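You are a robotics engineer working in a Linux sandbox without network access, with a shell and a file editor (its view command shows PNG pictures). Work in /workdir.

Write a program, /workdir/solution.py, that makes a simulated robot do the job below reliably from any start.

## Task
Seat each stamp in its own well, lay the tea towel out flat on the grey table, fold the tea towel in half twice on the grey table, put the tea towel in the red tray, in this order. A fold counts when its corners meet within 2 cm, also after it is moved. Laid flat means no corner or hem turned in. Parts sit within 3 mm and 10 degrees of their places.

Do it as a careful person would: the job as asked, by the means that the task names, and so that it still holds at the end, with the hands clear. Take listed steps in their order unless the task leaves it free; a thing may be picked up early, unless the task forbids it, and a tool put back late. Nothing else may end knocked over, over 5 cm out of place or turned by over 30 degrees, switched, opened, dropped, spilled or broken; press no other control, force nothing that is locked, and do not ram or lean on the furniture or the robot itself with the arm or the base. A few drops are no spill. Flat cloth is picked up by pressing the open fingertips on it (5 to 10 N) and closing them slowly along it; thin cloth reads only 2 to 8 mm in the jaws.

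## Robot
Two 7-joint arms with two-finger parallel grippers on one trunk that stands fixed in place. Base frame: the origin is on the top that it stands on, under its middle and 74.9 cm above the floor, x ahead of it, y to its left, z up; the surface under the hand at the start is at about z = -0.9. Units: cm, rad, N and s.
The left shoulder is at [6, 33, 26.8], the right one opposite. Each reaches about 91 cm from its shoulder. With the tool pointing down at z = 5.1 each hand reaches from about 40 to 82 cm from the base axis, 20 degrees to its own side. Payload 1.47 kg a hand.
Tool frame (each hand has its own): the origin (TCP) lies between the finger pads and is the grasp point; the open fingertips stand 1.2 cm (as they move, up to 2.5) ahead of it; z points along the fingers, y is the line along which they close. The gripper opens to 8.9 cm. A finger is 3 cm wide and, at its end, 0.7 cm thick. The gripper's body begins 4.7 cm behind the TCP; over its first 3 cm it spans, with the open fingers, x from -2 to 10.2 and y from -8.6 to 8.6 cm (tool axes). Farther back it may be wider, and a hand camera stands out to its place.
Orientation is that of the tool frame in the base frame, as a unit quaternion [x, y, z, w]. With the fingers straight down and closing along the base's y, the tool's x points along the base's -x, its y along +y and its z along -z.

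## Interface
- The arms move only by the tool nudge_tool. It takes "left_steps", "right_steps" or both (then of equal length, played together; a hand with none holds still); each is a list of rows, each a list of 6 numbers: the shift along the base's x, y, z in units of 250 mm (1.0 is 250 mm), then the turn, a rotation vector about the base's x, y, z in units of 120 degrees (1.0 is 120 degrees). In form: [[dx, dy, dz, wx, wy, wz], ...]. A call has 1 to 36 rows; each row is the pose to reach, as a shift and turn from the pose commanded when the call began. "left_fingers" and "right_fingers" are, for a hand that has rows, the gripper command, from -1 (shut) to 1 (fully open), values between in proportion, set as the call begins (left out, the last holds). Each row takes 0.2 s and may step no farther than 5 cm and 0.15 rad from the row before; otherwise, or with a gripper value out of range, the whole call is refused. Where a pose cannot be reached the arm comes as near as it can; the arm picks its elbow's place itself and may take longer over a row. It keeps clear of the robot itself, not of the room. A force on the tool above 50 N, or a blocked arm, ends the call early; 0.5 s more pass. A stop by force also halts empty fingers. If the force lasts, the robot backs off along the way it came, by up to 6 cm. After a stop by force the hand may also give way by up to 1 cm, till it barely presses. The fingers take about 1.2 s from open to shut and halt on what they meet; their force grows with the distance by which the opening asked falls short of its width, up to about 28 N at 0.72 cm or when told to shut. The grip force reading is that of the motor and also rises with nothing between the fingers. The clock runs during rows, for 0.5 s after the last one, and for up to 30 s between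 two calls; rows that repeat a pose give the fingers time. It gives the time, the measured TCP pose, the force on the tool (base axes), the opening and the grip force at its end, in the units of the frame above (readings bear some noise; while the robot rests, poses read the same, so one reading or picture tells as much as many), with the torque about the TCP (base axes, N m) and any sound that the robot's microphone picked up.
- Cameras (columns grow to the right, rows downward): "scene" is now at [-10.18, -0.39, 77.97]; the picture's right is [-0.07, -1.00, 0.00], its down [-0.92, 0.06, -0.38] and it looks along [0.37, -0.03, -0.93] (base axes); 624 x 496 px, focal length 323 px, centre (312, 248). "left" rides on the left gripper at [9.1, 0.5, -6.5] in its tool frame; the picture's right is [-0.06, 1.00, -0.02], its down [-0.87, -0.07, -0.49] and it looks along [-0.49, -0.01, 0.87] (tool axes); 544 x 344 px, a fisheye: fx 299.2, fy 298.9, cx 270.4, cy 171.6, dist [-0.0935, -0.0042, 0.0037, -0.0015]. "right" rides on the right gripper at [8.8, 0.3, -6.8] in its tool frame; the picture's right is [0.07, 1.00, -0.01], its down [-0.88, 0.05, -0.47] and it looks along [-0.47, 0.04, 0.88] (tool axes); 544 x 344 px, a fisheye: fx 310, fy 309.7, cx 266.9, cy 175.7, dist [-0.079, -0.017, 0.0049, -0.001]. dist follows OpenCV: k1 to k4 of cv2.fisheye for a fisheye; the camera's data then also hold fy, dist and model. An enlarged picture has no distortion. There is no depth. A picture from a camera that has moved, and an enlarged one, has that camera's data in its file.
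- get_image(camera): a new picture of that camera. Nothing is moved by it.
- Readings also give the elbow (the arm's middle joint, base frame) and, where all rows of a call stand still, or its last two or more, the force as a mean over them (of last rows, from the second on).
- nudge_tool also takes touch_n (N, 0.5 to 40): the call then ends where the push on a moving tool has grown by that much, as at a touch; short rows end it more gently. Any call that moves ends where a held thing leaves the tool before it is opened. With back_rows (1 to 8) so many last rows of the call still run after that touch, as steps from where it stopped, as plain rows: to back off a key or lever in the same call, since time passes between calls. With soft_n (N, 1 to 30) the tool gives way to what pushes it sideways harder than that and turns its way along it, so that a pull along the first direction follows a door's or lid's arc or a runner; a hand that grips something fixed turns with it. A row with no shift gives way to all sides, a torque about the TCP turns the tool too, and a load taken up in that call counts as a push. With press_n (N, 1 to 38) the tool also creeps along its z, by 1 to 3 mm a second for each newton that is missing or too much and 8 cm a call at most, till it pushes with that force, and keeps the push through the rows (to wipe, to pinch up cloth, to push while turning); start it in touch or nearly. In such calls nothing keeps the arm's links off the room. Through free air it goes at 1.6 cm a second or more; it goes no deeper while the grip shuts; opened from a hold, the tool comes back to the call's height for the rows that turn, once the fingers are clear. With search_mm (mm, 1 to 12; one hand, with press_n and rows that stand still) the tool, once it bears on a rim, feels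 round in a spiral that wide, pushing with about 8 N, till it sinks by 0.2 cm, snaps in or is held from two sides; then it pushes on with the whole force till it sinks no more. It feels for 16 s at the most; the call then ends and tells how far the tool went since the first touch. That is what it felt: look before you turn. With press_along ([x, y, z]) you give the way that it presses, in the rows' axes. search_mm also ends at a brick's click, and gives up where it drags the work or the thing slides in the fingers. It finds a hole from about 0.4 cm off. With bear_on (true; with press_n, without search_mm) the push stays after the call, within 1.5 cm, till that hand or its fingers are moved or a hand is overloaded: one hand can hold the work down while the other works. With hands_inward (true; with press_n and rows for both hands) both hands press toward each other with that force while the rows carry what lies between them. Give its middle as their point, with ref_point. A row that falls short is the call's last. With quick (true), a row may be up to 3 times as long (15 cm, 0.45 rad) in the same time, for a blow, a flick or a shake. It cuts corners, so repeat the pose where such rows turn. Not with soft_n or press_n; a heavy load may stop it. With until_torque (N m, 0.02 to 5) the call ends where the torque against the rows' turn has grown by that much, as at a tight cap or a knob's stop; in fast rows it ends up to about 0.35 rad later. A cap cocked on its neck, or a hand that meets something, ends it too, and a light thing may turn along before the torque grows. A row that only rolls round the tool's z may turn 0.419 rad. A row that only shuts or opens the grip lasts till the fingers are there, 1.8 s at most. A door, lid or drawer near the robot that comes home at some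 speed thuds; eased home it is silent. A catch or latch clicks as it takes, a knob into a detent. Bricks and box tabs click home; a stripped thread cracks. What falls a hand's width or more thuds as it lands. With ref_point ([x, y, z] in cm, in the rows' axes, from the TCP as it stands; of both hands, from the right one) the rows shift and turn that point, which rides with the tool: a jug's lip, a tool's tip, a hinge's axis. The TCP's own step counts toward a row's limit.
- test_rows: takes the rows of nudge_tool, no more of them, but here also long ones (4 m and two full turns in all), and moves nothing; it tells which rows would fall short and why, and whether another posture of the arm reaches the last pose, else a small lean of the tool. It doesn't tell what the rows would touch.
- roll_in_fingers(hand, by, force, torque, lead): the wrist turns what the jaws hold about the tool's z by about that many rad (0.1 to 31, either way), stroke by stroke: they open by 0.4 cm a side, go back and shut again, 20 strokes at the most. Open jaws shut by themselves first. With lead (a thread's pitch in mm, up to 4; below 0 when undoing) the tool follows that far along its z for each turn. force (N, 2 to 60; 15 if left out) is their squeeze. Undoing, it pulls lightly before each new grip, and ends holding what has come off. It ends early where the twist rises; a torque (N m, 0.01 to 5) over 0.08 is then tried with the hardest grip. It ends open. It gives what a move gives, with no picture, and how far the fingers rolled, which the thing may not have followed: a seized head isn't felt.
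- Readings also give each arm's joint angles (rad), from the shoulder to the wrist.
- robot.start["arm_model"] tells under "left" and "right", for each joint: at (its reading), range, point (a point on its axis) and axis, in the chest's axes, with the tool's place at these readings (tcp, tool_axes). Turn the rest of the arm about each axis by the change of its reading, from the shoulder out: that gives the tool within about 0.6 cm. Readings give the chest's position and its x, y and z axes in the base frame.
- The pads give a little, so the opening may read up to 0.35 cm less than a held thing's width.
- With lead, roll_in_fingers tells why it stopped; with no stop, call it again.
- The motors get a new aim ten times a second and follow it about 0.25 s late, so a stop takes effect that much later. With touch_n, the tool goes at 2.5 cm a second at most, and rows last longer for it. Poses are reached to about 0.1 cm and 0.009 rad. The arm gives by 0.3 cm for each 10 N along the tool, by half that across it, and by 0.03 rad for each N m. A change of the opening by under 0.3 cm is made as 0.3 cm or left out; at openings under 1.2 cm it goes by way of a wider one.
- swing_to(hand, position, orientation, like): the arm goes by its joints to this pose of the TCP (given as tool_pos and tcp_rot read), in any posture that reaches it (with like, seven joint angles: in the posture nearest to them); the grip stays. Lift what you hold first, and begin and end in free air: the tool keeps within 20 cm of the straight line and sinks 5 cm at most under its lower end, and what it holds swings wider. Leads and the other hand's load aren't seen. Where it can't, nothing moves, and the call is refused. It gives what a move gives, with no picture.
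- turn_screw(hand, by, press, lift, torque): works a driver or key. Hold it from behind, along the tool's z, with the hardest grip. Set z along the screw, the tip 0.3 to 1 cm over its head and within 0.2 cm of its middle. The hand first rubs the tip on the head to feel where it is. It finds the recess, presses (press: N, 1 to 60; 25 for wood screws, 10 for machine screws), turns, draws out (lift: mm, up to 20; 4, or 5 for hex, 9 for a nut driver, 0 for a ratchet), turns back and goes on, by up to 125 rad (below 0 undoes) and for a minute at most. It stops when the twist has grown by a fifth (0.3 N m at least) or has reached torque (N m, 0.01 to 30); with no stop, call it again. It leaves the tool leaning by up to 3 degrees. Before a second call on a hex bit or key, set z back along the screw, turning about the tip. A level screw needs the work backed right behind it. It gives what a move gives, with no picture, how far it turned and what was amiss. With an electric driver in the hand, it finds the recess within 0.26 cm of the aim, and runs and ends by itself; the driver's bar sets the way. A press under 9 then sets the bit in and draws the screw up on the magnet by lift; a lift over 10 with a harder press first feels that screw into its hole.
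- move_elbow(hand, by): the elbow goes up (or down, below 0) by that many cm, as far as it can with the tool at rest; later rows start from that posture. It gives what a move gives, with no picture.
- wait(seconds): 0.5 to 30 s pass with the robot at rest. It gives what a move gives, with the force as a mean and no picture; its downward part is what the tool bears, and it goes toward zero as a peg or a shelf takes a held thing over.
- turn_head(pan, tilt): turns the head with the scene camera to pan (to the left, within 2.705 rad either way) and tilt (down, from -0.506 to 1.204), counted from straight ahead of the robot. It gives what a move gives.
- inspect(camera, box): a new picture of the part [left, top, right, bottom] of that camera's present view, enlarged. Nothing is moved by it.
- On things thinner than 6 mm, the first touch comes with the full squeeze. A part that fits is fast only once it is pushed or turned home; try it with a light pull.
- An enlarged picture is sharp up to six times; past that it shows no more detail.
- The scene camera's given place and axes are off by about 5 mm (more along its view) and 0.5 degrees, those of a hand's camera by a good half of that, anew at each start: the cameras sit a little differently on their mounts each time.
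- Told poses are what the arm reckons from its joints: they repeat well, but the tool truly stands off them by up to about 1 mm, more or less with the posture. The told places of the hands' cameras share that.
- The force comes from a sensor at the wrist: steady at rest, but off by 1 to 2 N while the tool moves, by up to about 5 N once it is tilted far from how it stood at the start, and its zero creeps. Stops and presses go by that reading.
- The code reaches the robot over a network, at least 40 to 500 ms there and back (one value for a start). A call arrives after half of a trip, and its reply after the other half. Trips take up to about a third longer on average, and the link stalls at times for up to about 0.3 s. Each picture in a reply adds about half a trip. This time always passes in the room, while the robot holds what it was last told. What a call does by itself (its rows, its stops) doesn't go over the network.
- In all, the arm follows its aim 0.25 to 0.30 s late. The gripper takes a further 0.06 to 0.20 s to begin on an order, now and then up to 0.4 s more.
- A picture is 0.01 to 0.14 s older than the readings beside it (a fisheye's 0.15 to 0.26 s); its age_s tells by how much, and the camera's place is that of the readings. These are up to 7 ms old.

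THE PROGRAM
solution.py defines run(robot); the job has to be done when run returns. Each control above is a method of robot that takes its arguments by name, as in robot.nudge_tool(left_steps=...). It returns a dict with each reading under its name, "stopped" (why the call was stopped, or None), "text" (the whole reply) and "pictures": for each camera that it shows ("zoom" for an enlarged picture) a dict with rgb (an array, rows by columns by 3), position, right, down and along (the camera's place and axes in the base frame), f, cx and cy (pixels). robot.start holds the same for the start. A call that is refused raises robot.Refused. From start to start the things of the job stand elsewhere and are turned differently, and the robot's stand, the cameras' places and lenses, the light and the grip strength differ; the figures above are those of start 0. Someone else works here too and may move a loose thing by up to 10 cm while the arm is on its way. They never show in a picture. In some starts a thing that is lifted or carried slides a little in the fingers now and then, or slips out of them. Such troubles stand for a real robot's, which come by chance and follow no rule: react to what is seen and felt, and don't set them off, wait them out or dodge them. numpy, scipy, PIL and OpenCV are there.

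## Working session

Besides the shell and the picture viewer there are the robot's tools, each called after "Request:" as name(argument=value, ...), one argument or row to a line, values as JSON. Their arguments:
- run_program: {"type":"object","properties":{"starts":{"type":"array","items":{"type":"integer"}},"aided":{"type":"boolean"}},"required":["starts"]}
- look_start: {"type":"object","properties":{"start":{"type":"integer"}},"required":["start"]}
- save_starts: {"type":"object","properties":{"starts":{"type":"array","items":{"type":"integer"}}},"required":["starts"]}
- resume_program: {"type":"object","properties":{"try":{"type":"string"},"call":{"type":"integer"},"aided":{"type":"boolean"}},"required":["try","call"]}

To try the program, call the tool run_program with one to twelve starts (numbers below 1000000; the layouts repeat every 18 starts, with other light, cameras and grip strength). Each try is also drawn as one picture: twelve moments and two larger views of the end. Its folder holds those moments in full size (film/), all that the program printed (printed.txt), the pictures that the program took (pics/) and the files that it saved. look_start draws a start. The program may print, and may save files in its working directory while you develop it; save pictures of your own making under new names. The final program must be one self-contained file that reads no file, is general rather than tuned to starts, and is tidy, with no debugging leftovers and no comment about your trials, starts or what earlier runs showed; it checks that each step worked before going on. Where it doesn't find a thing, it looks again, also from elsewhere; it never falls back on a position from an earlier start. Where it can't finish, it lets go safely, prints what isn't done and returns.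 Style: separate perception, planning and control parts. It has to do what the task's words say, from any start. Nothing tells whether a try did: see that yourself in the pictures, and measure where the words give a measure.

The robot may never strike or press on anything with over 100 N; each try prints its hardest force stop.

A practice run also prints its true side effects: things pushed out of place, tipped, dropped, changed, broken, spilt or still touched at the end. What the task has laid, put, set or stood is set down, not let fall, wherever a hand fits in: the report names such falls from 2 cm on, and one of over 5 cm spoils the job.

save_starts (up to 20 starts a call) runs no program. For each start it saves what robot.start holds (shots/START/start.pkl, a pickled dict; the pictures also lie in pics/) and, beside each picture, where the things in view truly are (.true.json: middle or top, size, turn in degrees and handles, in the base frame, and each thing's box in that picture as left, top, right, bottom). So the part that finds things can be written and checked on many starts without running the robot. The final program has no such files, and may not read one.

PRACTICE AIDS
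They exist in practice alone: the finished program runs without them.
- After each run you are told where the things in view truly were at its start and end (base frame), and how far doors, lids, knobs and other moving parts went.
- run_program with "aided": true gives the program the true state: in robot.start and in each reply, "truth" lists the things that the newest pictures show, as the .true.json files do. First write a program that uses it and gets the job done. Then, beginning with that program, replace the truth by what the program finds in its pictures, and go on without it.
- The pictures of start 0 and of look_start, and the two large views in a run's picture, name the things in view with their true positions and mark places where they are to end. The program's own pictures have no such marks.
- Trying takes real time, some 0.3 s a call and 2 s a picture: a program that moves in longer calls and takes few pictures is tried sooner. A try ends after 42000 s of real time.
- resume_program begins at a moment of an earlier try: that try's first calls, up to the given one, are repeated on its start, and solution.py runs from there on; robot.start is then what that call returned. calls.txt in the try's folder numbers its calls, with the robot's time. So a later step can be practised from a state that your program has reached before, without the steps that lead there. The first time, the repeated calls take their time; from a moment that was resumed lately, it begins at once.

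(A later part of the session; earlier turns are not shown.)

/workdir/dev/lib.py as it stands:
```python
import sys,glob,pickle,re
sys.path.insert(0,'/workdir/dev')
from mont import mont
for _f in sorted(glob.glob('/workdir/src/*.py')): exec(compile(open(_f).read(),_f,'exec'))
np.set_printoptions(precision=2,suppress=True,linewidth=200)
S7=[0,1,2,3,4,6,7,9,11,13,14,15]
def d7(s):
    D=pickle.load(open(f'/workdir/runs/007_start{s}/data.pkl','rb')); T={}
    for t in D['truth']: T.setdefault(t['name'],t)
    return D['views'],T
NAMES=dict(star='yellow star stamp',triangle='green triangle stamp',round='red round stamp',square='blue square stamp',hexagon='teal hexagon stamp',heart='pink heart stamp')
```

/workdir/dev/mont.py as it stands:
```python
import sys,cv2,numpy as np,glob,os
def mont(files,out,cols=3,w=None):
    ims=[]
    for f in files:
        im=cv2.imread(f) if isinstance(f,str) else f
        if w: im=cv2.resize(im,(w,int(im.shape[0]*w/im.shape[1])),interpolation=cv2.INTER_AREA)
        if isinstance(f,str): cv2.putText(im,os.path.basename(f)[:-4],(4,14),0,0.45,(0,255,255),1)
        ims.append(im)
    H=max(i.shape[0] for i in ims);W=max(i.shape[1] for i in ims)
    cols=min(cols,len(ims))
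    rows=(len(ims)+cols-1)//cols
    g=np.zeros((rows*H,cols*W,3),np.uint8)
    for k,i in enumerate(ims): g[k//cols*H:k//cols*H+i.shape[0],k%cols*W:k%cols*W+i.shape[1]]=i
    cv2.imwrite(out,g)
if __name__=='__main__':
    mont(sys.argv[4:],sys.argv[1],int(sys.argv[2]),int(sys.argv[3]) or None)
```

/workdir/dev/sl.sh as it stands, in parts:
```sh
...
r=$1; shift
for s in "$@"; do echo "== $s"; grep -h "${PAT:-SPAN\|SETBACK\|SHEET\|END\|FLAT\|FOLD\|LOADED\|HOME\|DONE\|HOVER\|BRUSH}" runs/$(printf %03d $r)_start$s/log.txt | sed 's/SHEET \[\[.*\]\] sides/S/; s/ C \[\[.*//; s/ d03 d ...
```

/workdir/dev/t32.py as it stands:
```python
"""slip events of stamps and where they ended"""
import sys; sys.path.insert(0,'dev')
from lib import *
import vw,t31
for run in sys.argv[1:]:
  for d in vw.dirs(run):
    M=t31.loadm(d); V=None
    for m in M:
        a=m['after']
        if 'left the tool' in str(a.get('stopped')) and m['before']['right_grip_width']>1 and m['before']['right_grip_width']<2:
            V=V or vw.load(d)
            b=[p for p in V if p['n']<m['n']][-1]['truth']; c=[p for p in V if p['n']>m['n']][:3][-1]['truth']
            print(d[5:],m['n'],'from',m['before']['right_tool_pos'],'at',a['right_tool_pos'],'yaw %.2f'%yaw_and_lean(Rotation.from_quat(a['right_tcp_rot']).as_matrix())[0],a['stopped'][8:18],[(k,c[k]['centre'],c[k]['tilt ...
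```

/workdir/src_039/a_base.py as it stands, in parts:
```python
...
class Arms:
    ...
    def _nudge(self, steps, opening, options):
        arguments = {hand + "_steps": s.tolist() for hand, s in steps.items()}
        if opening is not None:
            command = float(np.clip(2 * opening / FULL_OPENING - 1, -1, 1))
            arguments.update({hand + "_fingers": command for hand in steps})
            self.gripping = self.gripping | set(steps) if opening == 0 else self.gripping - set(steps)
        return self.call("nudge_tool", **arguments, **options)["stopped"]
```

Request:
run_program(
  starts=[44,50,54,55,56,57,58,59,60,61,62,63],
  aided=true,
)

```text
start 44: the program ran to its end; ended at 698 s after 416 calls; force stops 0; side effects: block square on the floor; picture: runs/040_start44/film.png
truly, at the start (base frame, cm): yellow star stamp middle [42.7, -35.4, 2.4], turned 15.0 degrees; green triangle stamp middle [50.7, -36.9, 2.4], turned -59.0 degrees; red round stamp middle [40.7, -50.2, 2.4], turned 71.0 degrees; blue square stamp middle [52.8, -48.7, 2.4], turned -66.0 degrees; teal hexagon stamp middle [52.9, -41.2, 2.4], turned -31.0 degrees; pink heart stamp middle [42.9, -42.4, 2.4], turned 65.0 degrees; tea towel middle [35.5, -10.5, 1.9], its own corners [[22.3, -14.1, -0.1], [34.6, -16.2, 0.0], [44.3, -2.9, -0.1], [31.0, -3.8, 0.0]], 21% lying open; grey table top [21.2, -6.4, -0.2], turned -93.0 degrees; red tray top [42.2, 23.5, 0.2], turned -103.0 degrees; wooden stamp holder middle [32.5, -41.5, 1.5], turned 87.0 degrees; grey project board middle [39.6, -41.9, 0.3], turned 87.0 degrees; red tray middle [42.2, 23.5, 1.2], turned 77.0 degrees
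truly, at the end (base frame, cm): yellow star stamp middle [29.3, -46.6, 3.4], turned 12.0 degrees; green triangle stamp middle [30.2, -40.7, 3.4], turned -36.0 degrees; red round stamp middle [30.4, -35.6, 3.4], turned 64.0 degrees; blue square stamp middle [68.0, -50.1, -72.9], turned 84.0 degrees; teal hexagon stamp middle [35.5, -41.8, 3.4], turned -35.0 degrees; pink heart stamp middle [36.1, -36.2, 3.4], turned 84.0 degrees; tea towel middle [35.5, -10.5, 1.9], its own corners [[22.3, -14.1, -0.1], [34.6, -16.2, 0.0], [44.3, -2.9, -0.1], [31.0, -3.8, 0.0]], 21% lying open; grey table top [21.2, -6.4, -0.2], turned -93.0 degrees; red tray top [42.2, 23.5, 0.2], turned -103.0 degrees; wooden stamp holder middle [32.7, -41.5, 1.5], turned 84.0 degrees; grey project board middle [39.7, -41.9, 0.3], turned 87.0 degrees; red tray middle [42.2, 23.5, 1.2], turned 77.0 degrees; dauber middle [52.4, 64.9, 2.5], turned -93.0 degrees

start 50: the program ran to its end; ended at 477 s after 292 calls; force stops 0; side effects: none; picture: runs/040_start50/film.png
truly, at the start (base frame, cm): yellow star stamp middle [52.4, -43.7, 2.0], turned 54.0 degrees; green triangle stamp middle [56.2, -32.0, 2.0], turned -97.0 degrees; red round stamp middle [47.7, -36.7, 2.0], turned 131.0 degrees; blue square stamp middle [45.1, -46.0, 2.0], turned 125.0 degrees; teal hexagon stamp middle [44.6, -25.6, 1.7], turned -100.0 degrees; pink heart stamp middle [59.2, -43.8, 1.8], turned -47.0 degrees; tea towel middle [37.9, -5.7, 1.8], its own corners [[24.2, -10.5, -0.4], [37.0, -12.1, -0.4], [45.7, 2.8, -0.4], [30.7, -5.2, 2.7]], 21% lying open; grey table top [20.7, -3.6, -0.5], turned -87.0 degrees; red tray top [38.7, 31.8, -0.1], turned -82.0 degrees; wooden stamp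 holder middle [35.6, -37.6, 0.8], turned 93.0 degrees; grey project board middle [42.6, -37.2, 0.0], turned 93.0 degrees; red tray middle [38.7, 31.8, 1.0], turned 98.0 degrees
truly, at the end (base frame, cm): yellow star stamp middle [33.0, -43.0, 2.6], turned 21.0 degrees; green triangle stamp middle [33.1, -38.3, 2.6], turned -147.0 degrees; red round stamp middle [32.4, -32.4, 2.6], turned 133.0 degrees; blue square stamp middle [38.4, -42.9, 2.6], turned 94.0 degrees; teal hexagon stamp middle [38.0, -37.5, 2.6], turned -87.0 degrees; pink heart stamp middle [37.8, -32.2, 2.6], turned 94.0 degrees; tea towel middle [37.9, -5.7, 1.8], its own corners [[24.2, -10.5, -0.4], [37.0, -12.1, -0.4], [45.7, 2.8, -0.4], [30.7, -5.2, 2.7]], 21% lying open; grey table top [20.7, -3.6, -0.5], turned -87.0 degrees; red tray top [38.7, 31.8, -0.1], turned -82.0 degrees; red tray middle [38.7, 31.8, 1.0], turned 98.0 degrees; grey project board middle [42.4, -37.2, 0.0], turned 93.0 degrees; wooden stamp holder middle [35.4, -37.7, 0.8], turned 93.0 degrees

start 54: the program ran to its end; ended at 494 s after 262 calls; force stops 0; side effects: none; picture: runs/040_start54/film.png
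truly, at the start (base frame, cm): yellow star stamp middle [43.3, -37.0, 1.5], turned -107.0 degrees; green triangle stamp middle [55.4, -27.8, 0.9], turned 21.0 degrees; red round stamp middle [46.7, -48.6, 1.5], turned -44.0 degrees; blue square stamp middle [51.2, -38.5, 1.5], turned 173.0 degrees; teal hexagon stamp middle [43.4, -27.2, 1.2], turned -131.0 degrees; pink heart stamp middle [43.1, -43.0, 1.5], turned -142.0 degrees; tea towel middle [33.8, -5.0, 1.4], its own corners [[20.1, -6.8, -0.8], [34.8, -9.8, -0.8], [43.3, 0.2, -0.8], [29.3, -6.7, 5.5]], 21% lying open; grey table top [21.6, -2.6, -0.9], turned -93.0 degrees; red tray top [43.3, 22.5, -0.5], turned -76.0 degrees; red tray middle [43.3, 22.5, 0.6], turned 104.0 degrees; grey project board middle [39.6, -37.8, -0.4], turned 75.0 degrees; wooden stamp holder middle [33.4, -36.2, 0.4], turned 75.0 degrees
truly, at the end (base frame, cm): yellow star stamp middle [30.0, -40.5, 2.0], turned -141.0 degrees; green triangle stamp middle [30.7, -35.4, 2.0], turned 75.0 degrees; red round stamp middle [32.3, -30.6, 2.0], turned -43.0 degrees; blue square stamp middle [34.6, -41.6, 2.0], turned 167.0 degrees; teal hexagon stamp middle [35.9, -36.7, 2.0], turned -104.0 degrees; pink heart stamp middle [37.3, -32.0, 2.0], turned 75.0 degrees; tea towel middle [33.8, -5.0, 1.4], its own corners [[20.1, -6.8, -0.8], [34.8, -9.8, -0.8], [43.3, 0.2, -0.8], [29.3, -6.7, 5.5]], 21% lying open; grey table top [21.6, -2.6, -0.9], turned -93.0 degrees; red tray top [43.3, 22.5, -0.5], turned -76.0 degrees; red tray middle [43.3, 22.5, 0.6], turned 104.0 degrees; grey project board middle [39.8, -37.6, -0.4], turned 75.0 degrees; wooden stamp holder middle [33.5, -36.1, 0.4], turned 75.0 degrees

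start 55: the program ran to its end; ended at 335 s after 209 calls; force stops 0; side effects: none; picture: runs/040_start55/film.png
truly, at the start (base frame, cm): yellow star stamp middle [42.1, -38.3, 2.0], turned 102.0 degrees; green triangle stamp middle [56.6, -28.7, 1.4], turned -71.0 degrees; red round stamp middle [44.3, -45.3, 2.0], turned 54.0 degrees; blue square stamp middle [47.6, -29.3, 2.0], turned 0.0 degrees; teal hexagon stamp middle [41.4, -30.6, 2.0], turned 18.0 degrees; pink heart stamp middle [54.4, -41.9, 2.0], turned 113.0 degrees; tea towel middle [36.3, 5.9, 1.3], its own corners [[22.9, 2.3, -0.5], [39.0, 1.6, -0.5], [46.1, 12.9, -0.5], [31.4, 5.8, 3.9]], 23% lying open; grey table top [19.7, -2.9, -0.6], turned -90.0 degrees; red tray top [38.5, 32.2, -0.2], turned -90.0 degrees; wooden stamp holder middle [32.7, -39.7, 1.1], turned 102.0 degrees; grey project board middle [39.2, -38.3, -0.1], turned 102.0 degrees; red tray middle [38.5, 32.2, 0.8], turned 90.0 degrees
truly, at the end (base frame, cm): yellow star stamp middle [31.1, -46.0, 3.0], turned 102.0 degrees; green triangle stamp middle [30.1, -39.8, 3.0], turned -18.0 degrees; red round stamp middle [28.6, -34.7, 3.0], turned 54.0 degrees; blue square stamp middle [55.0, -39.1, 1.1], turned 0.0 degrees; teal hexagon stamp middle [35.5, -39.1, 3.0], turned 43.0 degrees; pink heart stamp middle [34.4, -33.4, 3.0], turned 102.0 degrees; tea towel middle [36.3, 5.9, 1.3], its own corners [[22.9, 2.3, -0.5], [39.0, 1.6, -0.5], [46.1, 12.9, -0.5], [31.4, 5.8, 3.9]], 23% lying open; grey table top [19.7, -2.9, -0.6], turned -90.0 degrees; red tray top [38.5, 32.2, -0.2], turned -90.0 degrees; red tray middle [38.5, 32.2, 0.8], turned 90.0 degrees; wooden stamp holder middle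 [32.8, -39.7, 1.1], turned 102.0 degrees; grey project board middle [39.2, -38.3, -0.1], turned 102.0 degrees

start 56: the program ran to its end; ended at 294 s after 206 calls; force stops 0; side effects: none; picture: runs/040_start56/film.png
truly, at the start (base frame, cm): yellow star stamp middle [49.7, -34.0, 2.2], turned 21.0 degrees; green triangle stamp middle [58.6, -19.7, 1.9], turned 123.0 degrees; red round stamp middle [49.4, -40.4, 2.2], turned -21.0 degrees; blue square stamp middle [57.6, -31.5, 2.2], turned -57.0 degrees; teal hexagon stamp middle [51.3, -19.8, 1.9], turned -162.0 degrees; pink heart stamp middle [59.4, -39.6, 2.2], turned 71.0 degrees; tea towel middle [39.2, 2.0, 1.4], its own corners [[27.4, -6.5, -0.3], [43.1, -2.3, -0.3], [45.6, 11.1, -0.3], [32.5, 9.3, -0.1]], 27% lying open; grey table top [21.4, 0.0, -0.4], turned -84.0 degrees; red tray top [35.9, 33.0, 0.0], turned -75.0 degrees; wooden stamp holder middle [37.9, -35.3, 0.9], turned 105.0 degrees; grey project board middle [44.7, -33.5, 0.1], turned 105.0 degrees; red tray middle [35.9, 33.0, 1.0], turned 105.0 degrees
truly, at the end (base frame, cm): yellow star stamp middle [36.5, -41.4, 2.8], turned 33.0 degrees; green triangle stamp middle [34.6, -36.3, 2.8], turned 105.0 degrees; red round stamp middle [52.0, -31.4, 1.7], turned -39.0 degrees; blue square stamp middle [41.8, -40.0, 2.8], turned -75.0 degrees; teal hexagon stamp middle [40.3, -34.9, 2.8], turned -135.0 degrees; pink heart stamp middle [39.1, -29.5, 2.8], turned 104.0 degrees; tea towel middle [39.2, 2.0, 1.4], its own corners [[27.4, -6.5, -0.3], [43.1, -2.3, -0.3], [45.6, 11.1, -0.3], [32.5, 9.3, -0.1]], 27% lying open; grey table top [21.4, 0.0, -0.4], turned -84.0 degrees; red tray top [35.9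, 33.0, 0.0], turned -75.0 degrees; red tray middle [35.9, 33.0, 1.0], turned 105.0 degrees; wooden stamp holder middle [37.8, -35.5, 0.9], turned 105.0 degrees; grey project board middle [44.6, -33.7, 0.1], turned 105.0 degrees

start 57: the program ran to its end; ended at 422 s after 262 calls; force stops 0; side effects: none; picture: runs/040_start57/film.png
truly, at the start (base frame, cm): yellow star stamp middle [42.0, -31.4, 2.3], turned 24.0 degrees; green triangle stamp middle [45.5, -36.9, 2.3], turned -91.0 degrees; red round stamp middle [42.4, -50.4, 2.0], turned -88.0 degrees; blue square stamp middle [41.7, -42.7, 2.3], turned 169.0 degrees; teal hexagon stamp middle [51.8, -30.4, 2.3], turned -17.0 degrees; pink heart stamp middle [49.0, -47.4, 2.3], turned 177.0 degrees; tea towel middle [38.0, -3.7, 1.7], its own corners [[25.7, -9.8, -0.1], [41.3, -8.3, -0.1], [44.9, 5.1, -0.1], [31.4, 1.8, 0.3]], 26% lying open; grey table top [17.4, -5.0, -0.2], turned -89.0 degrees; red tray top [36.5, 29.9, 0.2], turned -86.0 degrees; grey project board middle [38.0, -38.6, 0.3], turned 89.0 degrees; wooden stamp holder middle [31.7, -38.5, 1.3], turned 89.0 degrees
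truly, at the end (base frame, cm): yellow star stamp middle [28.6, -43.6, 3.0], turned 16.0 degrees; green triangle stamp middle [28.8, -38.8, 3.0], turned -152.0 degrees; red round stamp middle [28.8, -32.8, 3.0], turned -90.0 degrees; blue square stamp middle [34.1, -43.9, 3.2], turned 178.0 degrees; teal hexagon stamp middle [34.2, -38.4, 3.2], turned -30.0 degrees; pink heart stamp middle [34.4, -33.0, 3.2], turned 88.0 degrees; tea towel middle [38.0, -3.7, 1.7], its own corners [[25.7, -9.8, -0.1], [41.3, -8.3, -0.1], [44.9, 5.1, -0.1], [31.4, 1.8, 0.3]], 26% lying open; grey table top [17.4, -5.0, -0.2], turned -89.0 degrees; red tray top [36.5, 29.9, 0.2], turned -86.0 degrees; red tray middle [36.5, 29.9, 1.3], turned 94.0 degrees; grey project board middle [37.8, -38.5, 0.3], turned 88.0 degrees; wooden stamp holder middle [31.5, -38.3, 1.3], turned 88.0 degrees; dauber middle [42.8, 68.6, 2.5], turned -89.0 degrees

start 58: the program ran to its end; ended at 655 s after 337 calls; force stops 0; side effects: none; picture: runs/040_start58/film.png
truly, at the start (base frame, cm): yellow star stamp middle [41.8, -48.9, 1.9], turned 172.0 degrees; green triangle stamp middle [41.2, -27.4, 2.3], turned 42.0 degrees; red round stamp middle [43.4, -41.4, 2.3], turned -165.0 degrees; blue square stamp middle [54.6, -38.5, 2.3], turned -65.0 degrees; teal hexagon stamp middle [54.2, -28.6, 2.3], turned -143.0 degrees; pink heart stamp middle [55.2, -47.7, 1.7], turned -115.0 degrees; tea towel middle [38.8, -6.3, 1.9], its own corners [[24.3, -9.8, 0.0], [41.5, -11.2, 0.0], [48.3, 0.5, 0.0], [35.0, -0.5, 0.1]], 23% lying open; grey table top [22.4, -1.8, -0.1], turned -94.0 degrees; red tray top [41.0, 23.9, 0.3], turned -87.0 degrees; grey project board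 middle [40.0, -36.9, 0.4], turned 94.0 degrees; wooden stamp holder middle [32.8, -37.4, 1.2], turned 94.0 degrees; red tray middle [41.0, 23.9, 1.4], turned 93.0 degrees
truly, at the end (base frame, cm): yellow star stamp middle [30.5, -42.9, 2.9], turned 164.0 degrees; green triangle stamp middle [29.7, -37.6, 2.9], turned 93.0 degrees; red round stamp middle [30.1, -32.5, 2.9], turned -167.0 degrees; blue square stamp middle [35.6, -42.4, 2.9], turned -87.0 degrees; teal hexagon stamp middle [35.2, -37.4, 2.9], turned 153.0 degrees; pink heart stamp middle [35.2, -32.3, 2.9], turned 93.0 degrees; tea towel middle [38.8, -6.3, 1.9], its own corners [[24.3, -9.8, 0.0], [41.5, -11.2, 0.0], [48.3, 0.5, 0.0], [35.0, -0.5, 0.1]], 23% lying open; grey table top [22.4, -1.8, -0.1], turned -94.0 degrees; red tray top [41.0, 23.9, 0.3], turned -87.0 degrees; red tray middle [41.0, 23.9, 1.4], turned 93.0 degrees; grey project board middle [40.1, -36.8, 0.4], turned 94.0 degrees; wooden stamp holder middle [32.8, -37.5, 1.2], turned 92.0 degrees

start 59: the program ran to its end; ended at 676 s after 404 calls; force stops 0; side effects: none; picture: runs/040_start59/film.png
truly, at the start (base frame, cm): yellow star stamp middle [42.9, -33.9, 1.7], turned 98.0 degrees; green triangle stamp middle [46.4, -44.1, 1.7], turned -27.0 degrees; red round stamp middle [44.5, -38.9, 1.7], turned 155.0 degrees; blue square stamp middle [51.3, -44.1, 1.7], turned 30.0 degrees; teal hexagon stamp middle [52.2, -35.2, 1.7], turned 96.0 degrees; pink heart stamp middle [54.3, -46.7, 1.7], turned -57.0 degrees; tea towel middle [31.9, -6.5, 0.9], its own corners [[17.9, -12.1, -0.9], [33.5, -11.4, -0.8], [42.2, 0.8, -0.9], [24.5, -0.9, -0.7]], 26% lying open; grey table top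 [18.4, -6.3, -0.9], turned -90.0 degrees; red tray top [38.6, 23.5, -0.5], turned -103.0 degrees; wooden stamp holder middle [31.3, -43.0, 0.8], turned 105.0 degrees; grey project board middle [38.4, -41.1, -0.4], turned 105.0 degrees; red tray middle [38.6, 23.5, 0.6], turned 77.0 degrees
truly, at the end (base frame, cm): yellow star stamp middle [30.5, -48.9, 2.7], turned -42.0 degrees; green triangle stamp middle [29.4, -43.1, 2.7], turned -18.0 degrees; red round stamp middle [27.9, -38.0, 2.7], turned 154.0 degrees; blue square stamp middle [35.9, -47.9, 2.7], turned 13.0 degrees; teal hexagon stamp middle [34.6, -42.4, 2.7], turned 103.0 degrees; pink heart stamp middle [33.5, -36.7, 2.7], turned 103.0 degrees; tea towel middle [31.9, -6.5, 0.9], its own corners [[17.9, -12.1, -0.9], [33.5, -11.4, -0.8], [42.2, 0.8, -0.9], [24.5, -0.9, -0.7]], 26% lying open; grey table top [18.4, -6.3, -0.9], turned -90.0 degrees; red tray top [38.6, 23.5, -0.5], turned -103.0 degrees; red tray middle [38.6, 23.5, 0.6], turned 77.0 degrees; grey project board middle [38.5, -41.1, -0.4], turned 105.0 degrees; wooden stamp holder middle [31.9, -42.9, 0.8], turned 103.0 degrees; dauber middle [44.9, 66.9, 1.7], turned -90.0 degrees

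start 60: the program ran to its end; ended at 285 s after 200 calls; force stops 0; side effects: none; picture: runs/040_start60/film.png
truly, at the start (base frame, cm): yellow star stamp middle [47.5, -40.0, 1.9], turned -80.0 degrees; green triangle stamp middle [55.0, -26.3, 1.3], turned 37.0 degrees; red round stamp middle [44.9, -45.6, 1.9], turned 6.0 degrees; blue square stamp middle [44.5, -35.4, 1.9], turned -171.0 degrees; teal hexagon stamp middle [42.0, -25.0, 1.3], turned -167.0 degrees; pink heart stamp middle [54.6, -47.6, 1.3], turned -46.0 degrees; tea towel middle [36.6, 2.1, 1.5], its own corners [[22.9, -2.1, -0.5], [39.3, -3.5, -0.5], [46.2, 9.2, -0.5], [30.8, 5.6, -0.5]], 24% lying open; grey table top [21.7, -0.2, -0.6], turned -93.0 degrees; red tray top [41.6, 27.7, -0.2], turned -78.0 degrees; grey project board middle [39.9, -36.3, 0.0], turned 80.0 degrees; wooden stamp holder middle [33.4, -35.4, 1.1], turned 80.0 degrees; red tray middle [41.6, 27.7, 0.9], turned 102.0 degrees
truly, at the end (base frame, cm): yellow star stamp middle [30.4, -40.1, 2.9], turned -65.0 degrees; green triangle stamp middle [30.7, -34.8, 2.9], turned 80.0 degrees; red round stamp middle [32.1, -29.8, 2.9], turned 8.0 degrees; blue square stamp middle [35.3, -41.0, 2.9], turned 170.0 degrees; teal hexagon stamp middle [36.2, -35.8, 2.9], turned -160.0 degrees; pink heart stamp middle [37.3, -30.8, 2.9], turned 80.0 degrees; tea towel middle [36.6, 2.1, 1.5], its own corners [[22.9, -2.1, -0.5], [39.3, -3.5, -0.5], [46.2, 9.2, -0.5], [30.8, 5.6, -0.5]], 24% lying open; grey table top [21.7, -0.2, -0.6], turned -93.0 degrees; red tray top [41.6, 27.7, -0.2], turned -78.0 degrees; red tray middle [41.6, 27.7, 0.9], turned 102.0 degrees; grey project board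 middle [40.0, -36.3, 0.0], turned 80.0 degrees; wooden stamp holder middle [33.7, -35.4, 1.1], turned 80.0 degrees

start 61: the program ran to its end; ended at 335 s after 201 calls; force stops 0; side effects: none; picture: runs/040_start61/film.png
truly, at the start (base frame, cm): yellow star stamp middle [44.3, -30.9, 1.7], turned -177.0 degrees; green triangle stamp middle [55.9, -26.2, 1.0], turned 146.0 degrees; red round stamp middle [43.6, -37.9, 1.7], turned -130.0 degrees; blue square stamp middle [54.2, -35.8, 1.7], turned 77.0 degrees; teal hexagon stamp middle [44.0, -42.8, 1.7], turned 8.0 degrees; pink heart stamp middle [51.0, -41.9, 1.7], turned 76.0 degrees; tea towel middle [31.4, -1.1, 1.5], its own corners [[18.7, -6.5, -0.7], [34.2, -5.1, -0.7], [39.2, 7.2, -0.7], [26.7, 3.7, -0.7]], 20% lying open; grey table top [20.1, -3.5, -0.8], turned -87.0 degrees; red tray top [39.9, 23.5, -0.4], turned -104.0 degrees; wooden stamp holder middle [33.4, -39.0, 0.5], turned 98.0 degrees; grey project board middle [40.4, -38.0, -0.2], turned 98.0 degrees; red tray middle [39.9, 23.5, 0.6], turned 76.0 degrees
truly, at the end (base frame, cm): yellow star stamp middle [31.3, -44.3, 2.2], turned 169.0 degrees; green triangle stamp middle [30.1, -39.2, 2.2], turned 96.0 degrees; red round stamp middle [30.1, -34.0, 2.2], turned -133.0 degrees; blue square stamp middle [36.4, -43.6, 2.2], turned 97.0 degrees; teal hexagon stamp middle [35.7, -38.5, 2.2], turned 37.0 degrees; pink heart stamp middle [35.2, -33.4, 2.2], turned 97.0 degrees; tea towel middle [31.4, -1.1, 1.5], its own corners [[18.7, -6.5, -0.7], [34.2, -5.1, -0.7], [39.2, 7.2, -0.7], [26.7, 3.7, -0.7]], 20% lying open; grey table top [20.1, -3.5, -0.8], turned -87.0 degrees; red tray top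 [39.9, 23.5, -0.4], turned -104.0 degrees; red tray middle [39.9, 23.5, 0.6], turned 76.0 degrees; grey project board middle [40.4, -37.9, -0.2], turned 97.0 degrees; wooden stamp holder middle [33.2, -38.8, 0.5], turned 97.0 degrees

start 62: the program ran to its end; ended at 656 s after 428 calls; force stops 0; side effects: block square on the floor; picture: runs/040_start62/film.png
truly, at the start (base frame, cm): yellow star stamp middle [42.7, -35.4, 2.4], turned 15.0 degrees; green triangle stamp middle [50.7, -36.9, 2.4], turned -59.0 degrees; red round stamp middle [40.7, -50.2, 2.4], turned 71.0 degrees; blue square stamp middle [52.8, -48.7, 2.4], turned -66.0 degrees; teal hexagon stamp middle [52.9, -41.2, 2.4], turned -31.0 degrees; pink heart stamp middle [42.9, -42.4, 2.4], turned 65.0 degrees; tea towel middle [35.5, -10.5, 1.9], its own corners [[22.3, -14.1, -0.1], [34.6, -16.2, 0.0], [44.3, -2.9, -0.1], [31.0, -3.8, 0.0]], 21% lying open; grey table top [21.2, -6.4, -0.2], turned -93.0 degrees; red tray top [42.2, 23.5, 0.2], turned -103.0 degrees; wooden stamp holder middle [32.5, -41.5, 1.5], turned 87.0 degrees; grey project board middle [39.6, -41.9, 0.3], turned 87.0 degrees; red tray middle [42.2, 23.5, 1.2], turned 77.0 degrees
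truly, at the end (base frame, cm): yellow star stamp middle [29.4, -46.8, 3.4], turned 15.0 degrees; green triangle stamp middle [30.1, -40.9, 3.4], turned -33.0 degrees; red round stamp middle [30.0, -35.7, 3.4], turned 72.0 degrees; blue square stamp middle [44.1, -45.1, -72.9], turned 29.0 degrees; teal hexagon stamp middle [35.3, -41.6, 3.4], turned -30.0 degrees; pink heart stamp middle [35.7, -36.0, 3.4], turned 88.0 degrees; tea towel middle [35.5, -10.5, 1.9], its own corners [[22.3, -14.1, -0.1], [34.6, -16.2, 0.0], [44.3, -2.9, -0.1], [31.0, -3.8, 0.0]], 21% lying open; grey table top [21.2, -6.4, -0.2], turned -93.0 degrees; red tray top [42.2, 23.5, 0.2], turned -103.0 degrees; wooden stamp holder middle [32.6, -41.5, 1.5], turned 87.0 degrees; grey project board middle [39.7, -41.9, 0.3], turned 87.0 degrees; red tray middle [42.2, 23.5, 1.2], turned 77.0 degrees; dauber middle [52.4, 64.9, 2.5], turned -93.0 degrees

start 63: the program ran to its end; ended at 638 s after 434 calls; force stops 0; side effects: none; picture: runs/040_start63/film.png
truly, at the start (base frame, cm): yellow star stamp middle [48.2, -24.7, 2.1], turned 135.0 degrees; green triangle stamp middle [41.2, -26.3, 2.1], turned -85.0 degrees; red round stamp middle [41.3, -38.6, 2.1], turned -21.0 degrees; blue square stamp middle [48.0, -33.7, 2.1], turned 98.0 degrees; teal hexagon stamp middle [44.2, -20.2, 1.9], turned 154.0 degrees; pink heart stamp middle [51.8, -38.6, 2.1], turned 177.0 degrees; tea towel middle [40.8, 6.3, 1.6], its own corners [[27.7, 0.5, -0.3], [43.6, 2.3, -0.3], [49.1, 14.1, -0.3], [34.0, 6.7, 1.8]], 21% lying open; grey table top [19.3, 3.1, -0.4], turned -90.0 degrees; red tray top [42.4, 31.9, 0.0], turned -87.0 degrees; grey project board middle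 [38.2, -31.7, 0.2], turned 92.0 degrees; wooden stamp holder middle [31.3, -31.9, 1.0], turned 92.0 degrees; red tray middle [42.4, 31.9, 1.1], turned 93.0 degrees
truly, at the end (base frame, cm): yellow star stamp middle [28.6, -37.4, 2.7], turned 163.0 degrees; green triangle stamp middle [28.8, -31.4, 2.7], turned -29.0 degrees; red round stamp middle [28.4, -26.6, 2.7], turned -23.0 degrees; blue square stamp middle [33.9, -37.1, 2.7], turned 92.0 degrees; teal hexagon stamp middle [49.8, -35.2, 1.9], turned 51.0 degrees; pink heart stamp middle [33.8, -26.5, 2.7], turned 92.0 degrees; tea towel middle [40.8, 6.3, 1.6], its own corners [[27.7, 0.5, -0.3], [43.6, 2.3, -0.3], [49.1, 14.1, -0.3], [34.0, 6.7, 1.8]], 21% lying open; grey table top [19.3, 3.1, -0.4], turned -90.0 degrees; red tray top [42.4, 31.9, 0.0], turned -87.0 degrees; wooden stamp holder middle [31.2, -31.9, 1.0], turned 91.0 degrees; grey project board middle [38.0, -31.6, 0.2], turned 91.0 degrees; red tray middle [42.4, 31.9, 1.1], turned 93.0 degrees
```

```bash
cd /workdir; for s in 44 50 54 55 56 57 58 59 60 61 62 63; do echo "== $s"; grep -h "VICTIM\|LAY\|T0\|STAND\|STOOD\|SETB\|END\|SHORT" runs/040_start$s/log.txt | grep -v "on purpose" | sed "s/'name': '[a-z ]*', //; s/'size': \[[^]]*\], //; s/, 'foot_top.*//; s/np.float[0-9]*//g; s/\(\.[0-9][0-9]\)[0-9]*/\1/g; s/ t=[0-9]*//; s/  */ /g; s/; the commanded.*one//" | cut -c1-140 | head -12; done
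```

```text
== 44
[3] VICTIM square 3.1
[171] LAY [ 46.81 -42.36 3.71] [-1.08 0.9 0.45 1.81 0.58 1.46 -2.57]
[176] T0 Toppled(score=(3.31), knob=array([ 46.88, -42.64]), yaw=(4.55)) {'centre': [47.2, -41.1, 1.7], 'yaw': -9.0, 'tilt': 108
[214] STAND [ 56.1 -47.4] [ 46.78 -39.51] {'centre': [57.1, -47.3, 1.4], 'yaw': -84.0, 'tilt': 90
[222] SETBACK the stamp is not in the fingers ['run', '_stand_up', '_check_hold']
[416] SETBACK not seated: square ['<module>', 'run', 'run']
[416] END Setback('not seated: square') Traceback (most recent call last):
 b.get_to_know(); S.run(); b.park(); log("END")
== 50
[3] VICTIM hexagon 5.5
[161] SETBACK stopped in row 18 (right hand): the held thing left the tool ['_seat', '_carry', '_move', 'move']
[246] STAND [ 60.8 -41.4] [ 49.55 -33.48] {'centre': [38.0, -37.5, 2.6], 'yaw': -87.0, 'tilt': 0
[260] STOOD {'centre': [38.0, -37.5, 2.6], 'yaw': -87.0, 'tilt': 0
[292] END
== 54
[3] VICTIM triangle 3.1
[143] SETBACK the stamp has moved ['place', '_place', '_pick']
[185] SETBACK stopped in row 13 (right hand): the held thing left the tool ['_seat', '_carry', '_move', 'move']
[215] STAND [ 52.2 -36.8] [ 44.51 -37.73] {'centre': [30.7, -35.4, 2.0], 'yaw': 75.0, 'tilt': 0
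[227] STOOD {'centre': [30.7, -35.4, 2.0], 'yaw': 75.0, 'tilt': 0
[262] END
== 55
[3] VICTIM square 0.0
[171] LAY [ 45.41 -38.23 3.66] [-0.56 0.77 -0.08 1.93 0.93 1.61 -2.81]
[176] T0 Toppled(score=(3.30), knob=array([ 45.54, -39.08]), yaw=(4.81)) {'centre': [45.4, -37.5, 1.3], 'yaw': -90.0, 'tilt': 108
[209] SETBACK stopped in row 1 (right hand): the arm was blocked ['_wide_views', '_view', '_move', 'move']
[209] END Setback('stopped in row 1 (right hand): the arm was blocked') self._wide_views():
== 56
[3] VICTIM round 0.8
[174] LAY [ 50.98 -31.53 3.63] [-1.09 0.95 0.71 1.96 0.59 1.16 -2.45]
[179] T0 Toppled(score=(3.03), knob=array([ 51.76, -30.84]), yaw=(4.94)) {'centre': [51.7, -30.1, 2.0], 'yaw': 20.0, 'tilt': 87
[184] SETBACK stopped in row 7 (right hand): the held thing left the tool ['run', 'place', '_move', 'move']
[206] SETBACK the right elbow has no room ['_view', '_move', 'move', '_mind_elbow']
[206] END Setback('the right elbow has no room') py", line 1336, in _wide_views
== 57
[3] VICTIM triangle 2.4
[171] LAY [ 48.01 -34.76 3.65] [-1.12 0.89 0.62 1.98 0.61 1.25 -2.52]
[177] T0 Toppled(score=(3.07), knob=array([ 47.96, -34.56]), yaw=(4.68)) {'centre': [47.9, -33.5, 1.9], 'yaw': -3.0, 'tilt': 99
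[216] STAND [ 51.8 -43.31] [ 45.9 -35.61] {'centre': [52.5, -43.9, 1.9], 'yaw': -130.0, 'tilt': 92
[229] STOOD {'centre': [45.7, -36.6, 2.3], 'yaw': -177.0, 'tilt': 0
[262] END
== 58
[3] VICTIM hexagon 0.0
[175] LAY [ 46.8 -36.02 3.74] [-1.13 0.87 0.59 2. 0.61 1.28 -2.54]
[181] T0 Toppled(score=(3.36), knob=array([ 45.25, -35.85]), yaw=(4.42)) {'centre': [45.7, -34.8, 2.1], 'yaw': -15.0, 'tilt': 90
[218] STAND [ 47.46 -36.89] [ 46.76 -28.89] {'centre': [46.7, -35.9, 1.8], 'yaw': 42.0, 'tilt': 112
[225] SETBACK the stamp is not in the fingers ['run', '_stand_up', '_check_hold']
[254] STAND [ 47.53 -36.62] [ 46.73 -28.72] {'centre': [46.7, -35.6, 1.8], 'yaw': 42.0, 'tilt': 113
[261] SETBACK the stamp is not in the fingers ['run', '_stand_up', '_check_hold']
[291] STAND [ 47.07 -35.94] [ 46.77 -28.04] {'centre': [46.4, -35.0, 1.8], 'yaw': 47.0, 'tilt': 112
[304] STOOD {'centre': [47.1, -29.3, 2.3], 'yaw': 178.0, 'tilt': 0
[337] END
== 59
[3] VICTIM star 4.7
[170] LAY [ 46.39 -42.59 3.57] [-0.86 0.86 0.18 1.79 0.74 1.56 -2.69]
[175] T0 Toppled(score=(2.58), knob=array([ 45.14, -41.88]), yaw=(4.55)) {'centre': [45.4, -40.9, 1.2], 'yaw': 173.0, 'tilt': 90
[212] STAND [ 47.6 -41.2] [ 42.66 -34.71] {'centre': [47.7, -40.1, 1.2], 'yaw': 172.0, 'tilt': 90
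[219] SETBACK the stamp is not in the fingers ['run', '_stand_up', '_check_hold']
[221] SHORT right [ 48.05 -41.24 10.12] None at [ 47.67 -41.03 8.67] -1.73 shift _let_go
[248] STAND [ 46.9 -41.9] [ 43.24 -34.75] {'centre': [47.5, -40.5, 0.9], 'yaw': 171.0, 'tilt': 111
[255] SETBACK the stamp is not in the fingers ['run', '_stand_up', '_check_hold']
[285] STAND [ 46.8 -41.8] [ 43.16 -34.67] {'centre': [47.4, -40.4, 0.9], 'yaw': 169.0, 'tilt': 111
[292] SETBACK the stamp is not in the fingers ['run', '_stand_up', '_check_hold']
[321] STAND [ 46.6 -41.6] [ 43.15 -34.48] {'centre': [47.3, -40.3, 0.9], 'yaw': 167.0, 'tilt': 111
[328] SETBACK the stamp is not in the fingers ['run', '_stand_up', '_check_hold']
== 60
[3] VICTIM star 2.4
[44] SETBACK the stamp has gone ['place', '_place', '_pick']
[200] END
== 61
[3] VICTIM hexagon 4.7
[169] SETBACK stopped in row 6 (right hand): the held thing left the tool ['run', 'place', '_move', 'move']
[201] END
== 62
[3] VICTIM square 5.5
[168] LAY [ 46.77 -42. 3.69] [-1.13 0.91 0.52 1.83 0.55 1.43 -2.54]
[173] T0 Toppled(score=(3.26), knob=array([ 46.85, -42.6 ]), yaw=(4.55)) {'centre': [47.1, -41.0, 1.7], 'yaw': -10.0, 'tilt': 108
[211] STAND [ 55.43 -46.52] [ 46.83 -38.92] {'centre': [54.4, -45.6, 1.7], 'yaw': 44.0, 'tilt': 109
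[219] SETBACK the stamp is not in the fingers ['run', '_stand_up', '_check_hold']
[249] STAND [ 55.31 -46.62] [ 46.81 -38.92] {'centre': [54.3, -45.6, 1.7], 'yaw': 43.0, 'tilt': 109
[258] SETBACK the stamp is not in the fingers ['run', '_stand_up', '_check_hold']
[288] STAND [ 56.25 -46.63] [ 46.85 -38.93] {'centre': [54.9, -45.8, 1.6], 'yaw': 53.0, 'tilt': 116
[296] SETBACK the stamp is not in the fingers ['run', '_stand_up', '_check_hold']
[326] STAND [ 56.5 -48.9] [ 46.84 -38.93] {'centre': [55.0, -48.3, 1.5], 'yaw': -20.0, 'tilt': 121
[333] SETBACK the stamp is not in the fingers ['run', '_stand_up', '_check_hold']
[428] SETBACK not seated: square ['<module>', 'run', 'run']
== 63
[3] VICTIM hexagon 5.5
[174] LAY [ 45.33 -31.23 3.74] [-0.65 0.69 0.15 2.1 0.95 1.41 -2.78]
[179] T0 Toppled(score=(3.14), knob=array([ 43.71, -30.9 ]), yaw=(4.55)) {'centre': [44.1, -29.8, 1.9], 'yaw': 30.0, 'tilt': 90
[216] STAND [ 51. -35.6] [ 45.41 -28.2 ] {'centre': [50.5, -34.8, 1.9], 'yaw': 51.0, 'tilt': 90
[224] SETBACK the stamp is not in the fingers ['run', '_stand_up', '_check_hold']
[253] STAND [ 51. -35.5] [ 45.38 -28.17] {'centre': [50.4, -34.9, 1.9], 'yaw': 51.0, 'tilt': 90
[260] SETBACK the stamp is not in the fingers ['run', '_stand_up', '_check_hold']
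[289] STAND [ 50.8 -35.6] [ 45.35 -28.14] {'centre': [50.3, -34.9, 1.9], 'yaw': 132.0, 'tilt': 90
[296] SETBACK the stamp is not in the fingers ['run', '_stand_up', '_check_hold']
[325] STAND [ 50.6 -35.7] [ 45.36 -28.2 ] {'centre': [50.2, -35.0, 1.9], 'yaw': 51.0, 'tilt': 90
[332] SETBACK the stamp is not in the fingers ['run', '_stand_up', '_check_hold']
[361] STAND [ 50.6 -35.7] [ 45.33 -28.07] {'centre': [50.1, -35.0, 1.9], 'yaw': 51.0, 'tilt': 90
```

```bash
cd /workdir; cat dev/mv.py | head -20; for x in "44 217 224" "58 221 226" "59 215 221" "59 251 256" "62 215 220" "63 220 225" "57 219 225" "55 200 209" "56 203 206" "50 157 162" "54 181 186"; do set -- $x; echo "== $1"; python3 dev/mv.py runs/040_start$1 $2 $3 | cut -c1-190; done
```

```text
"""mv.py RUNDIR from to : readings after each move"""
import sys,pickle,numpy as np
f=open('runs/'+sys.argv[1]+'/moves.pkl','rb')
while True:
    try: m=pickle.load(f)
    except EOFError: break
    if int(sys.argv[2])<=m['n']<=int(sys.argv[3]):
        a=m['after'];k=m['args'];hs=[h for h in('left','right') if h+'_steps' in k]
        print(m['n'],m['name'],round(a['t'],1),{x:(len(v) if 'steps' in x else round(v,2) if isinstance(v,float) else v) for x,v in k.items()},[(a[h+'_tool_pos'],a[h+'_wrist_force'],a[h+'_grip_width']) for h in hs],a['stopped'] or '')
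== 44
== 58
== 59
== 59
== 62
== 63
== 57
== 55
== 56
== 50
== 54Traceback (most recent call last):
  File "/workdir/dev/mv.py", line 3, in <module>
    f=open('runs/'+sys.argv[1]+'/moves.pkl','rb')
FileNotFoundError: [Errno 2] No such file or directory: 'runs/runs/040_start44/moves.pkl'
Traceback (most recent call last):
  File "/workdir/dev/mv.py", line 3, in <module>
    f=open('runs/'+sys.argv[1]+'/moves.pkl','rb')
FileNotFoundError: [Errno 2] No such file or directory: 'runs/runs/040_start58/moves.pkl'
Traceback (most recent call last):
  File "/workdir/dev/mv.py", line 3, in <module>
    f=open('runs/'+sys.argv[1]+'/moves.pkl','rb')
FileNotFoundError: [Errno 2] No such file or directory: 'runs/runs/040_start59/moves.pkl'
Traceback (most recent call last):
  File "/workdir/dev/mv.py", line 3, in <module>
    f=open('runs/'+sys.argv[1]+'/moves.pkl','rb')
FileNotFoundError: [Errno 2] No such file or directory: 'runs/runs/040_start59/moves.pkl'
Traceback (most recent call last):
  File "/workdir/dev/mv.py", line 3, in <module>
    f=open('runs/'+sys.argv[1]+'/moves.pkl','rb')
FileNotFoundError: [Errno 2] No such file or directory: 'runs/runs/040_start62/moves.pkl'
Traceback (most recent call last):
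  File "/workdir/dev/mv.py", line 3, in <module>
    f=open('runs/'+sys.argv[1]+'/moves.pkl','rb')
FileNotFoundError: [Errno 2] No such file or directory: 'runs/runs/040_start63/moves.pkl'
Traceback (most recent call last):
  File "/workdir/dev/mv.py", line 3, in <module>
    f=open('runs/'+sys.argv[1]+'/moves.pkl','rb')
FileNotFoundError: [Errno 2] No such file or directory: 'runs/runs/040_start57/moves.pkl'
Traceback (most recent call last):
  File "/workdir/dev/mv.py", line 3, in <module>
    f=open('runs/'+sys.argv[1]+'/moves.pkl','rb')
FileNotFoundError: [Errno 2] No such file or directory: 'runs/runs/040_start55/moves.pkl'
Traceback (most recent call last):
  File "/workdir/dev/mv.py", line 3, in <module>
    f=open('runs/'+sys.argv[1]+'/moves.pkl','rb')
FileNotFoundError: [Errno 2] No such file or directory: 'runs/runs/040_start56/moves.pkl'
Traceback (most recent call last):
  File "/workdir/dev/mv.py", line 3, in <module>
    f=open('runs/'+sys.argv[1]+'/moves.pkl','rb')
FileNotFoundError: [Errno 2] No such file or directory: 'runs/runs/040_start50/moves.pkl'
Traceback (most recent call last):
  File "/workdir/dev/mv.py", line 3, in <module>
    f=open('runs/'+sys.argv[1]+'/moves.pkl','rb')
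FileNotFoundError: [Errno 2] No such file or directory: 'runs/runs/040_start54/moves.pkl'
```

```bash
cd /workdir; for x in "44 219 224" "58 223 225" "59 217 220" "59 253 255" "62 217 219" "63 222 224" "57 221 223" "55 203 209" "56 203 206" "50 160 161" "54 184 185"; do set -- $x; echo "== $1 $(grep TABLE runs/040_start$1/log.txt | cut -d' ' -f4)"; python3 dev/mv.py 040_start$1 $2 $3 | sed 's/nudge_tool//; s/right_//g; s/; the comm.*//; s/stopped in//' | cut -c1-170; done; python3 dev/t32.py 40; python3 dev/vw.py 40 44,58,59,62,63,50,54 "_stand_up _view" 6 260 0:3
```

```text
== 44 -0.22
219  361.7 {'steps': 10} [([56.11, -47.35, 7.35], [-0.1, 0.1, 0.3], 3.0)] 
220  363.9 {'steps': 14, 'touch_n': 3} [([56.19, -47.37, 5.17], [0.2, 0.8, 0.5], 3.14)]  row 8 (right hand): the force on the tool changed by as much as was asked
221  364.8 {'steps': 1} [([56.07, -47.37, 5.27], [0.5, 0.4, 0.1], 3.14)] 
222  365.7 {'steps': 1, 'fingers': -1.0} [([56.08, -47.37, 5.27], [0.3, 0.3, 0.0], 3.14)] 
223  366.9 {'steps': 24, 'touch_n': 3} [([56.09, -47.32, 5.17], [0.7, 0.3, 0.3], 3.14)]  row 3 (right hand): the force on the tool changed by as much as was asked
224  368.4 {'steps': 1, 'fingers': -0.37} [([56.09, -47.32, 5.17], [0.4, 0.5, 0.0], 3.14)] 
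== 58 -0.12
223  428.5 {'steps': 14, 'touch_n': 3} [([47.28, -36.98, 4.82], [0.4, 0.3, 1.0], 3.0)]  row 9 (right hand): the force on the tool changed by as much as was asked
224  430.4 {'steps': 1} [([47.3, -36.99, 4.91], [0.6, 0.3, 0.8], 3.0)] 
225  432.2 {'steps': 1, 'fingers': -1.0} [([47.39, -37.01, 4.94], [1.2, -1.1, 3.2], 0.0)] 
== 59 -0.9
217  342.1 {'steps': 14, 'touch_n': 3} [([47.71, -41.0, 4.61], [0.2, -0.8, 0.9], 3.0)]  row 7 (right hand): the force on the tool changed by as much as was asked
218  343.0 {'steps': 1} [([47.72, -41.02, 4.71], [0.3, -0.7, 0.3], 2.96)] 
219  344.5 {'steps': 1, 'fingers': -1.0} [([47.87, -41.12, 5.52], [-5.4, -1.0, 16.8], 0.32)] 
220  347.0 {'steps': 1, 'fingers': -0.37} [([48.05, -41.24, 6.12], [-0.2, -0.9, 4.0], 2.8)] 
== 59 -0.9
253  406.5 {'steps': 14, 'touch_n': 3} [([47.15, -41.79, 4.45], [0.2, -0.6, 0.6], 2.96)]  row 8 (right hand): the force on the tool changed by as much as was asked
254  407.4 {'steps': 1} [([47.15, -41.79, 4.53], [0.1, -0.5, 0.5], 2.96)] 
255  408.7 {'steps': 1, 'fingers': -1.0} [([47.14, -41.79, 4.51], [0.1, -0.8, 0.5], 0.0)] 
== 62 -0.17
217  319.5 {'steps': 14, 'touch_n': 3} [([55.1, -46.34, 6.05], [0.1, -0.3, 1.4], 3.0)]  row 6 (right hand): the force on the tool changed by as much as was asked
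218  320.4 {'steps': 1} [([55.09, -46.34, 6.16], [0.0, 0.0, -0.1], 3.0)] 
219  321.9 {'steps': 1, 'fingers': -1.0} [([55.1, -46.34, 6.16], [0.1, 0.0, 0.0], 0.0)] 
== 63 -0.36
222  331.9 {'steps': 1} [([50.71, -35.19, 4.95], [0.1, 0.0, 0.5], 3.17)]  row 1 (right hand): the held thing left the tool
223  332.7 {'steps': 1} [([50.73, -35.18, 5.09], [0.1, -0.2, 0.4], 2.97)] 
224  333.9 {'steps': 1, 'fingers': -1.0} [([50.77, -35.21, 5.3], [-1.0, -0.9, 4.8], 2.6)] 
== 57 -0.19
221  348.8 {'steps': 5} [([51.69, -43.32, 7.3], [-0.7, -1.0, 0.8], 3.01)] 
222  352.1 {'steps': 14, 'touch_n': 3} [([51.68, -43.27, 2.85], [-1.0, -0.5, 1.9], 3.01)]  row 13 (right hand): the force on the tool changed by as much as was asked
223  353.8 {'steps': 1} [([51.68, -43.33, 2.98], [-0.4, -0.6, 0.6], 3.01)] 
== 55 -0.58
204 swing_to 327.5 {'hand': 'right', 'position': [31.7, -12.16, 28.45], 'orientation': [1.0, 0.002, 0.0, 0.002], 'like': [1.3167518202455915, -0.5871242163589642, -0.5, 2
205  330.9 {'steps': 9, 'fingers': 1.0} [([28.89, -52.08, 28.41], [-0.1, 0.1, -0.2], 8.83)] 
206 wait 332.1 {'seconds': 0.5} [] 
208 swing_to 334.1 {'hand': 'right', 'position': [28.89, -52.08, 28.42], 'orientation': [1.0, 0.001, -0.002, -0.002], 'like': [-0.6947097028663652, -0.6211909586892924, 0
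209  334.8 {'steps': 14, 'fingers': 1.0} [([27.16, -51.28, 31.83], [-0.3, 0.2, 0.1], 8.83)]  row 1 (right hand): the arm was blocked
== 56 -0.36
203 swing_to 289.6 {'hand': 'right', 'position': [51.8, -51.79, 28.57], 'orientation': [1.0, -0.002, 0.002, -0.001], 'like': [0.0939433292584757, 0.06097900170870034, -0.
204  292.9 {'steps': 10, 'fingers': 1.0} [([31.7, -12.02, 28.65], [0.5, -0.2, 0.0], 8.89)] 
205 wait 294.0 {'seconds': 0.5} [] 
== 50 -0.55
160  250.4 {'steps': 1, 'fingers': -1.0} [([60.05, -43.45, 3.89], [-0.7, 0.1, 0.2], 1.56)] 
161  254.7 {'steps': 19} [([51.65, -39.37, 7.21], [-0.5, -0.3, -0.3], 0.0)]  row 18 (right hand): the held thing left the tool
== 54 -0.87
184  327.9 {'steps': 1, 'fingers': -1.0} [([49.66, -40.22, 3.94], [-0.1, -0.1, -0.2], 1.43)] 
185  331.3 {'steps': 18} [([46.54, -38.17, 6.6], [0.0, 0.0, -0.9], 0.0)]  row 13 (right hand): the held thing left the tool
040_start50 161 from [60.05, -43.45, 3.89] at [51.65, -39.37, 7.21] yaw -0.14 in row 18  [('pink heart stamp', [59.6, -40.7, 0.8], 114)]
040_start54 185 from [49.66, -40.22, 3.94] at [46.54, -38.17, 6.6] yaw 0.65 in row 13  [('pink heart stamp', [50.9, -36.7, 0.7], 103)]
040_start61 169 from [43.85, -42.74, 4.19] at [44.74, -40.2, 6.53] yaw 0.43 in row 6 ( [('teal hexagon stamp', [44.2, -42.2, 1.7], 0)]
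15
```

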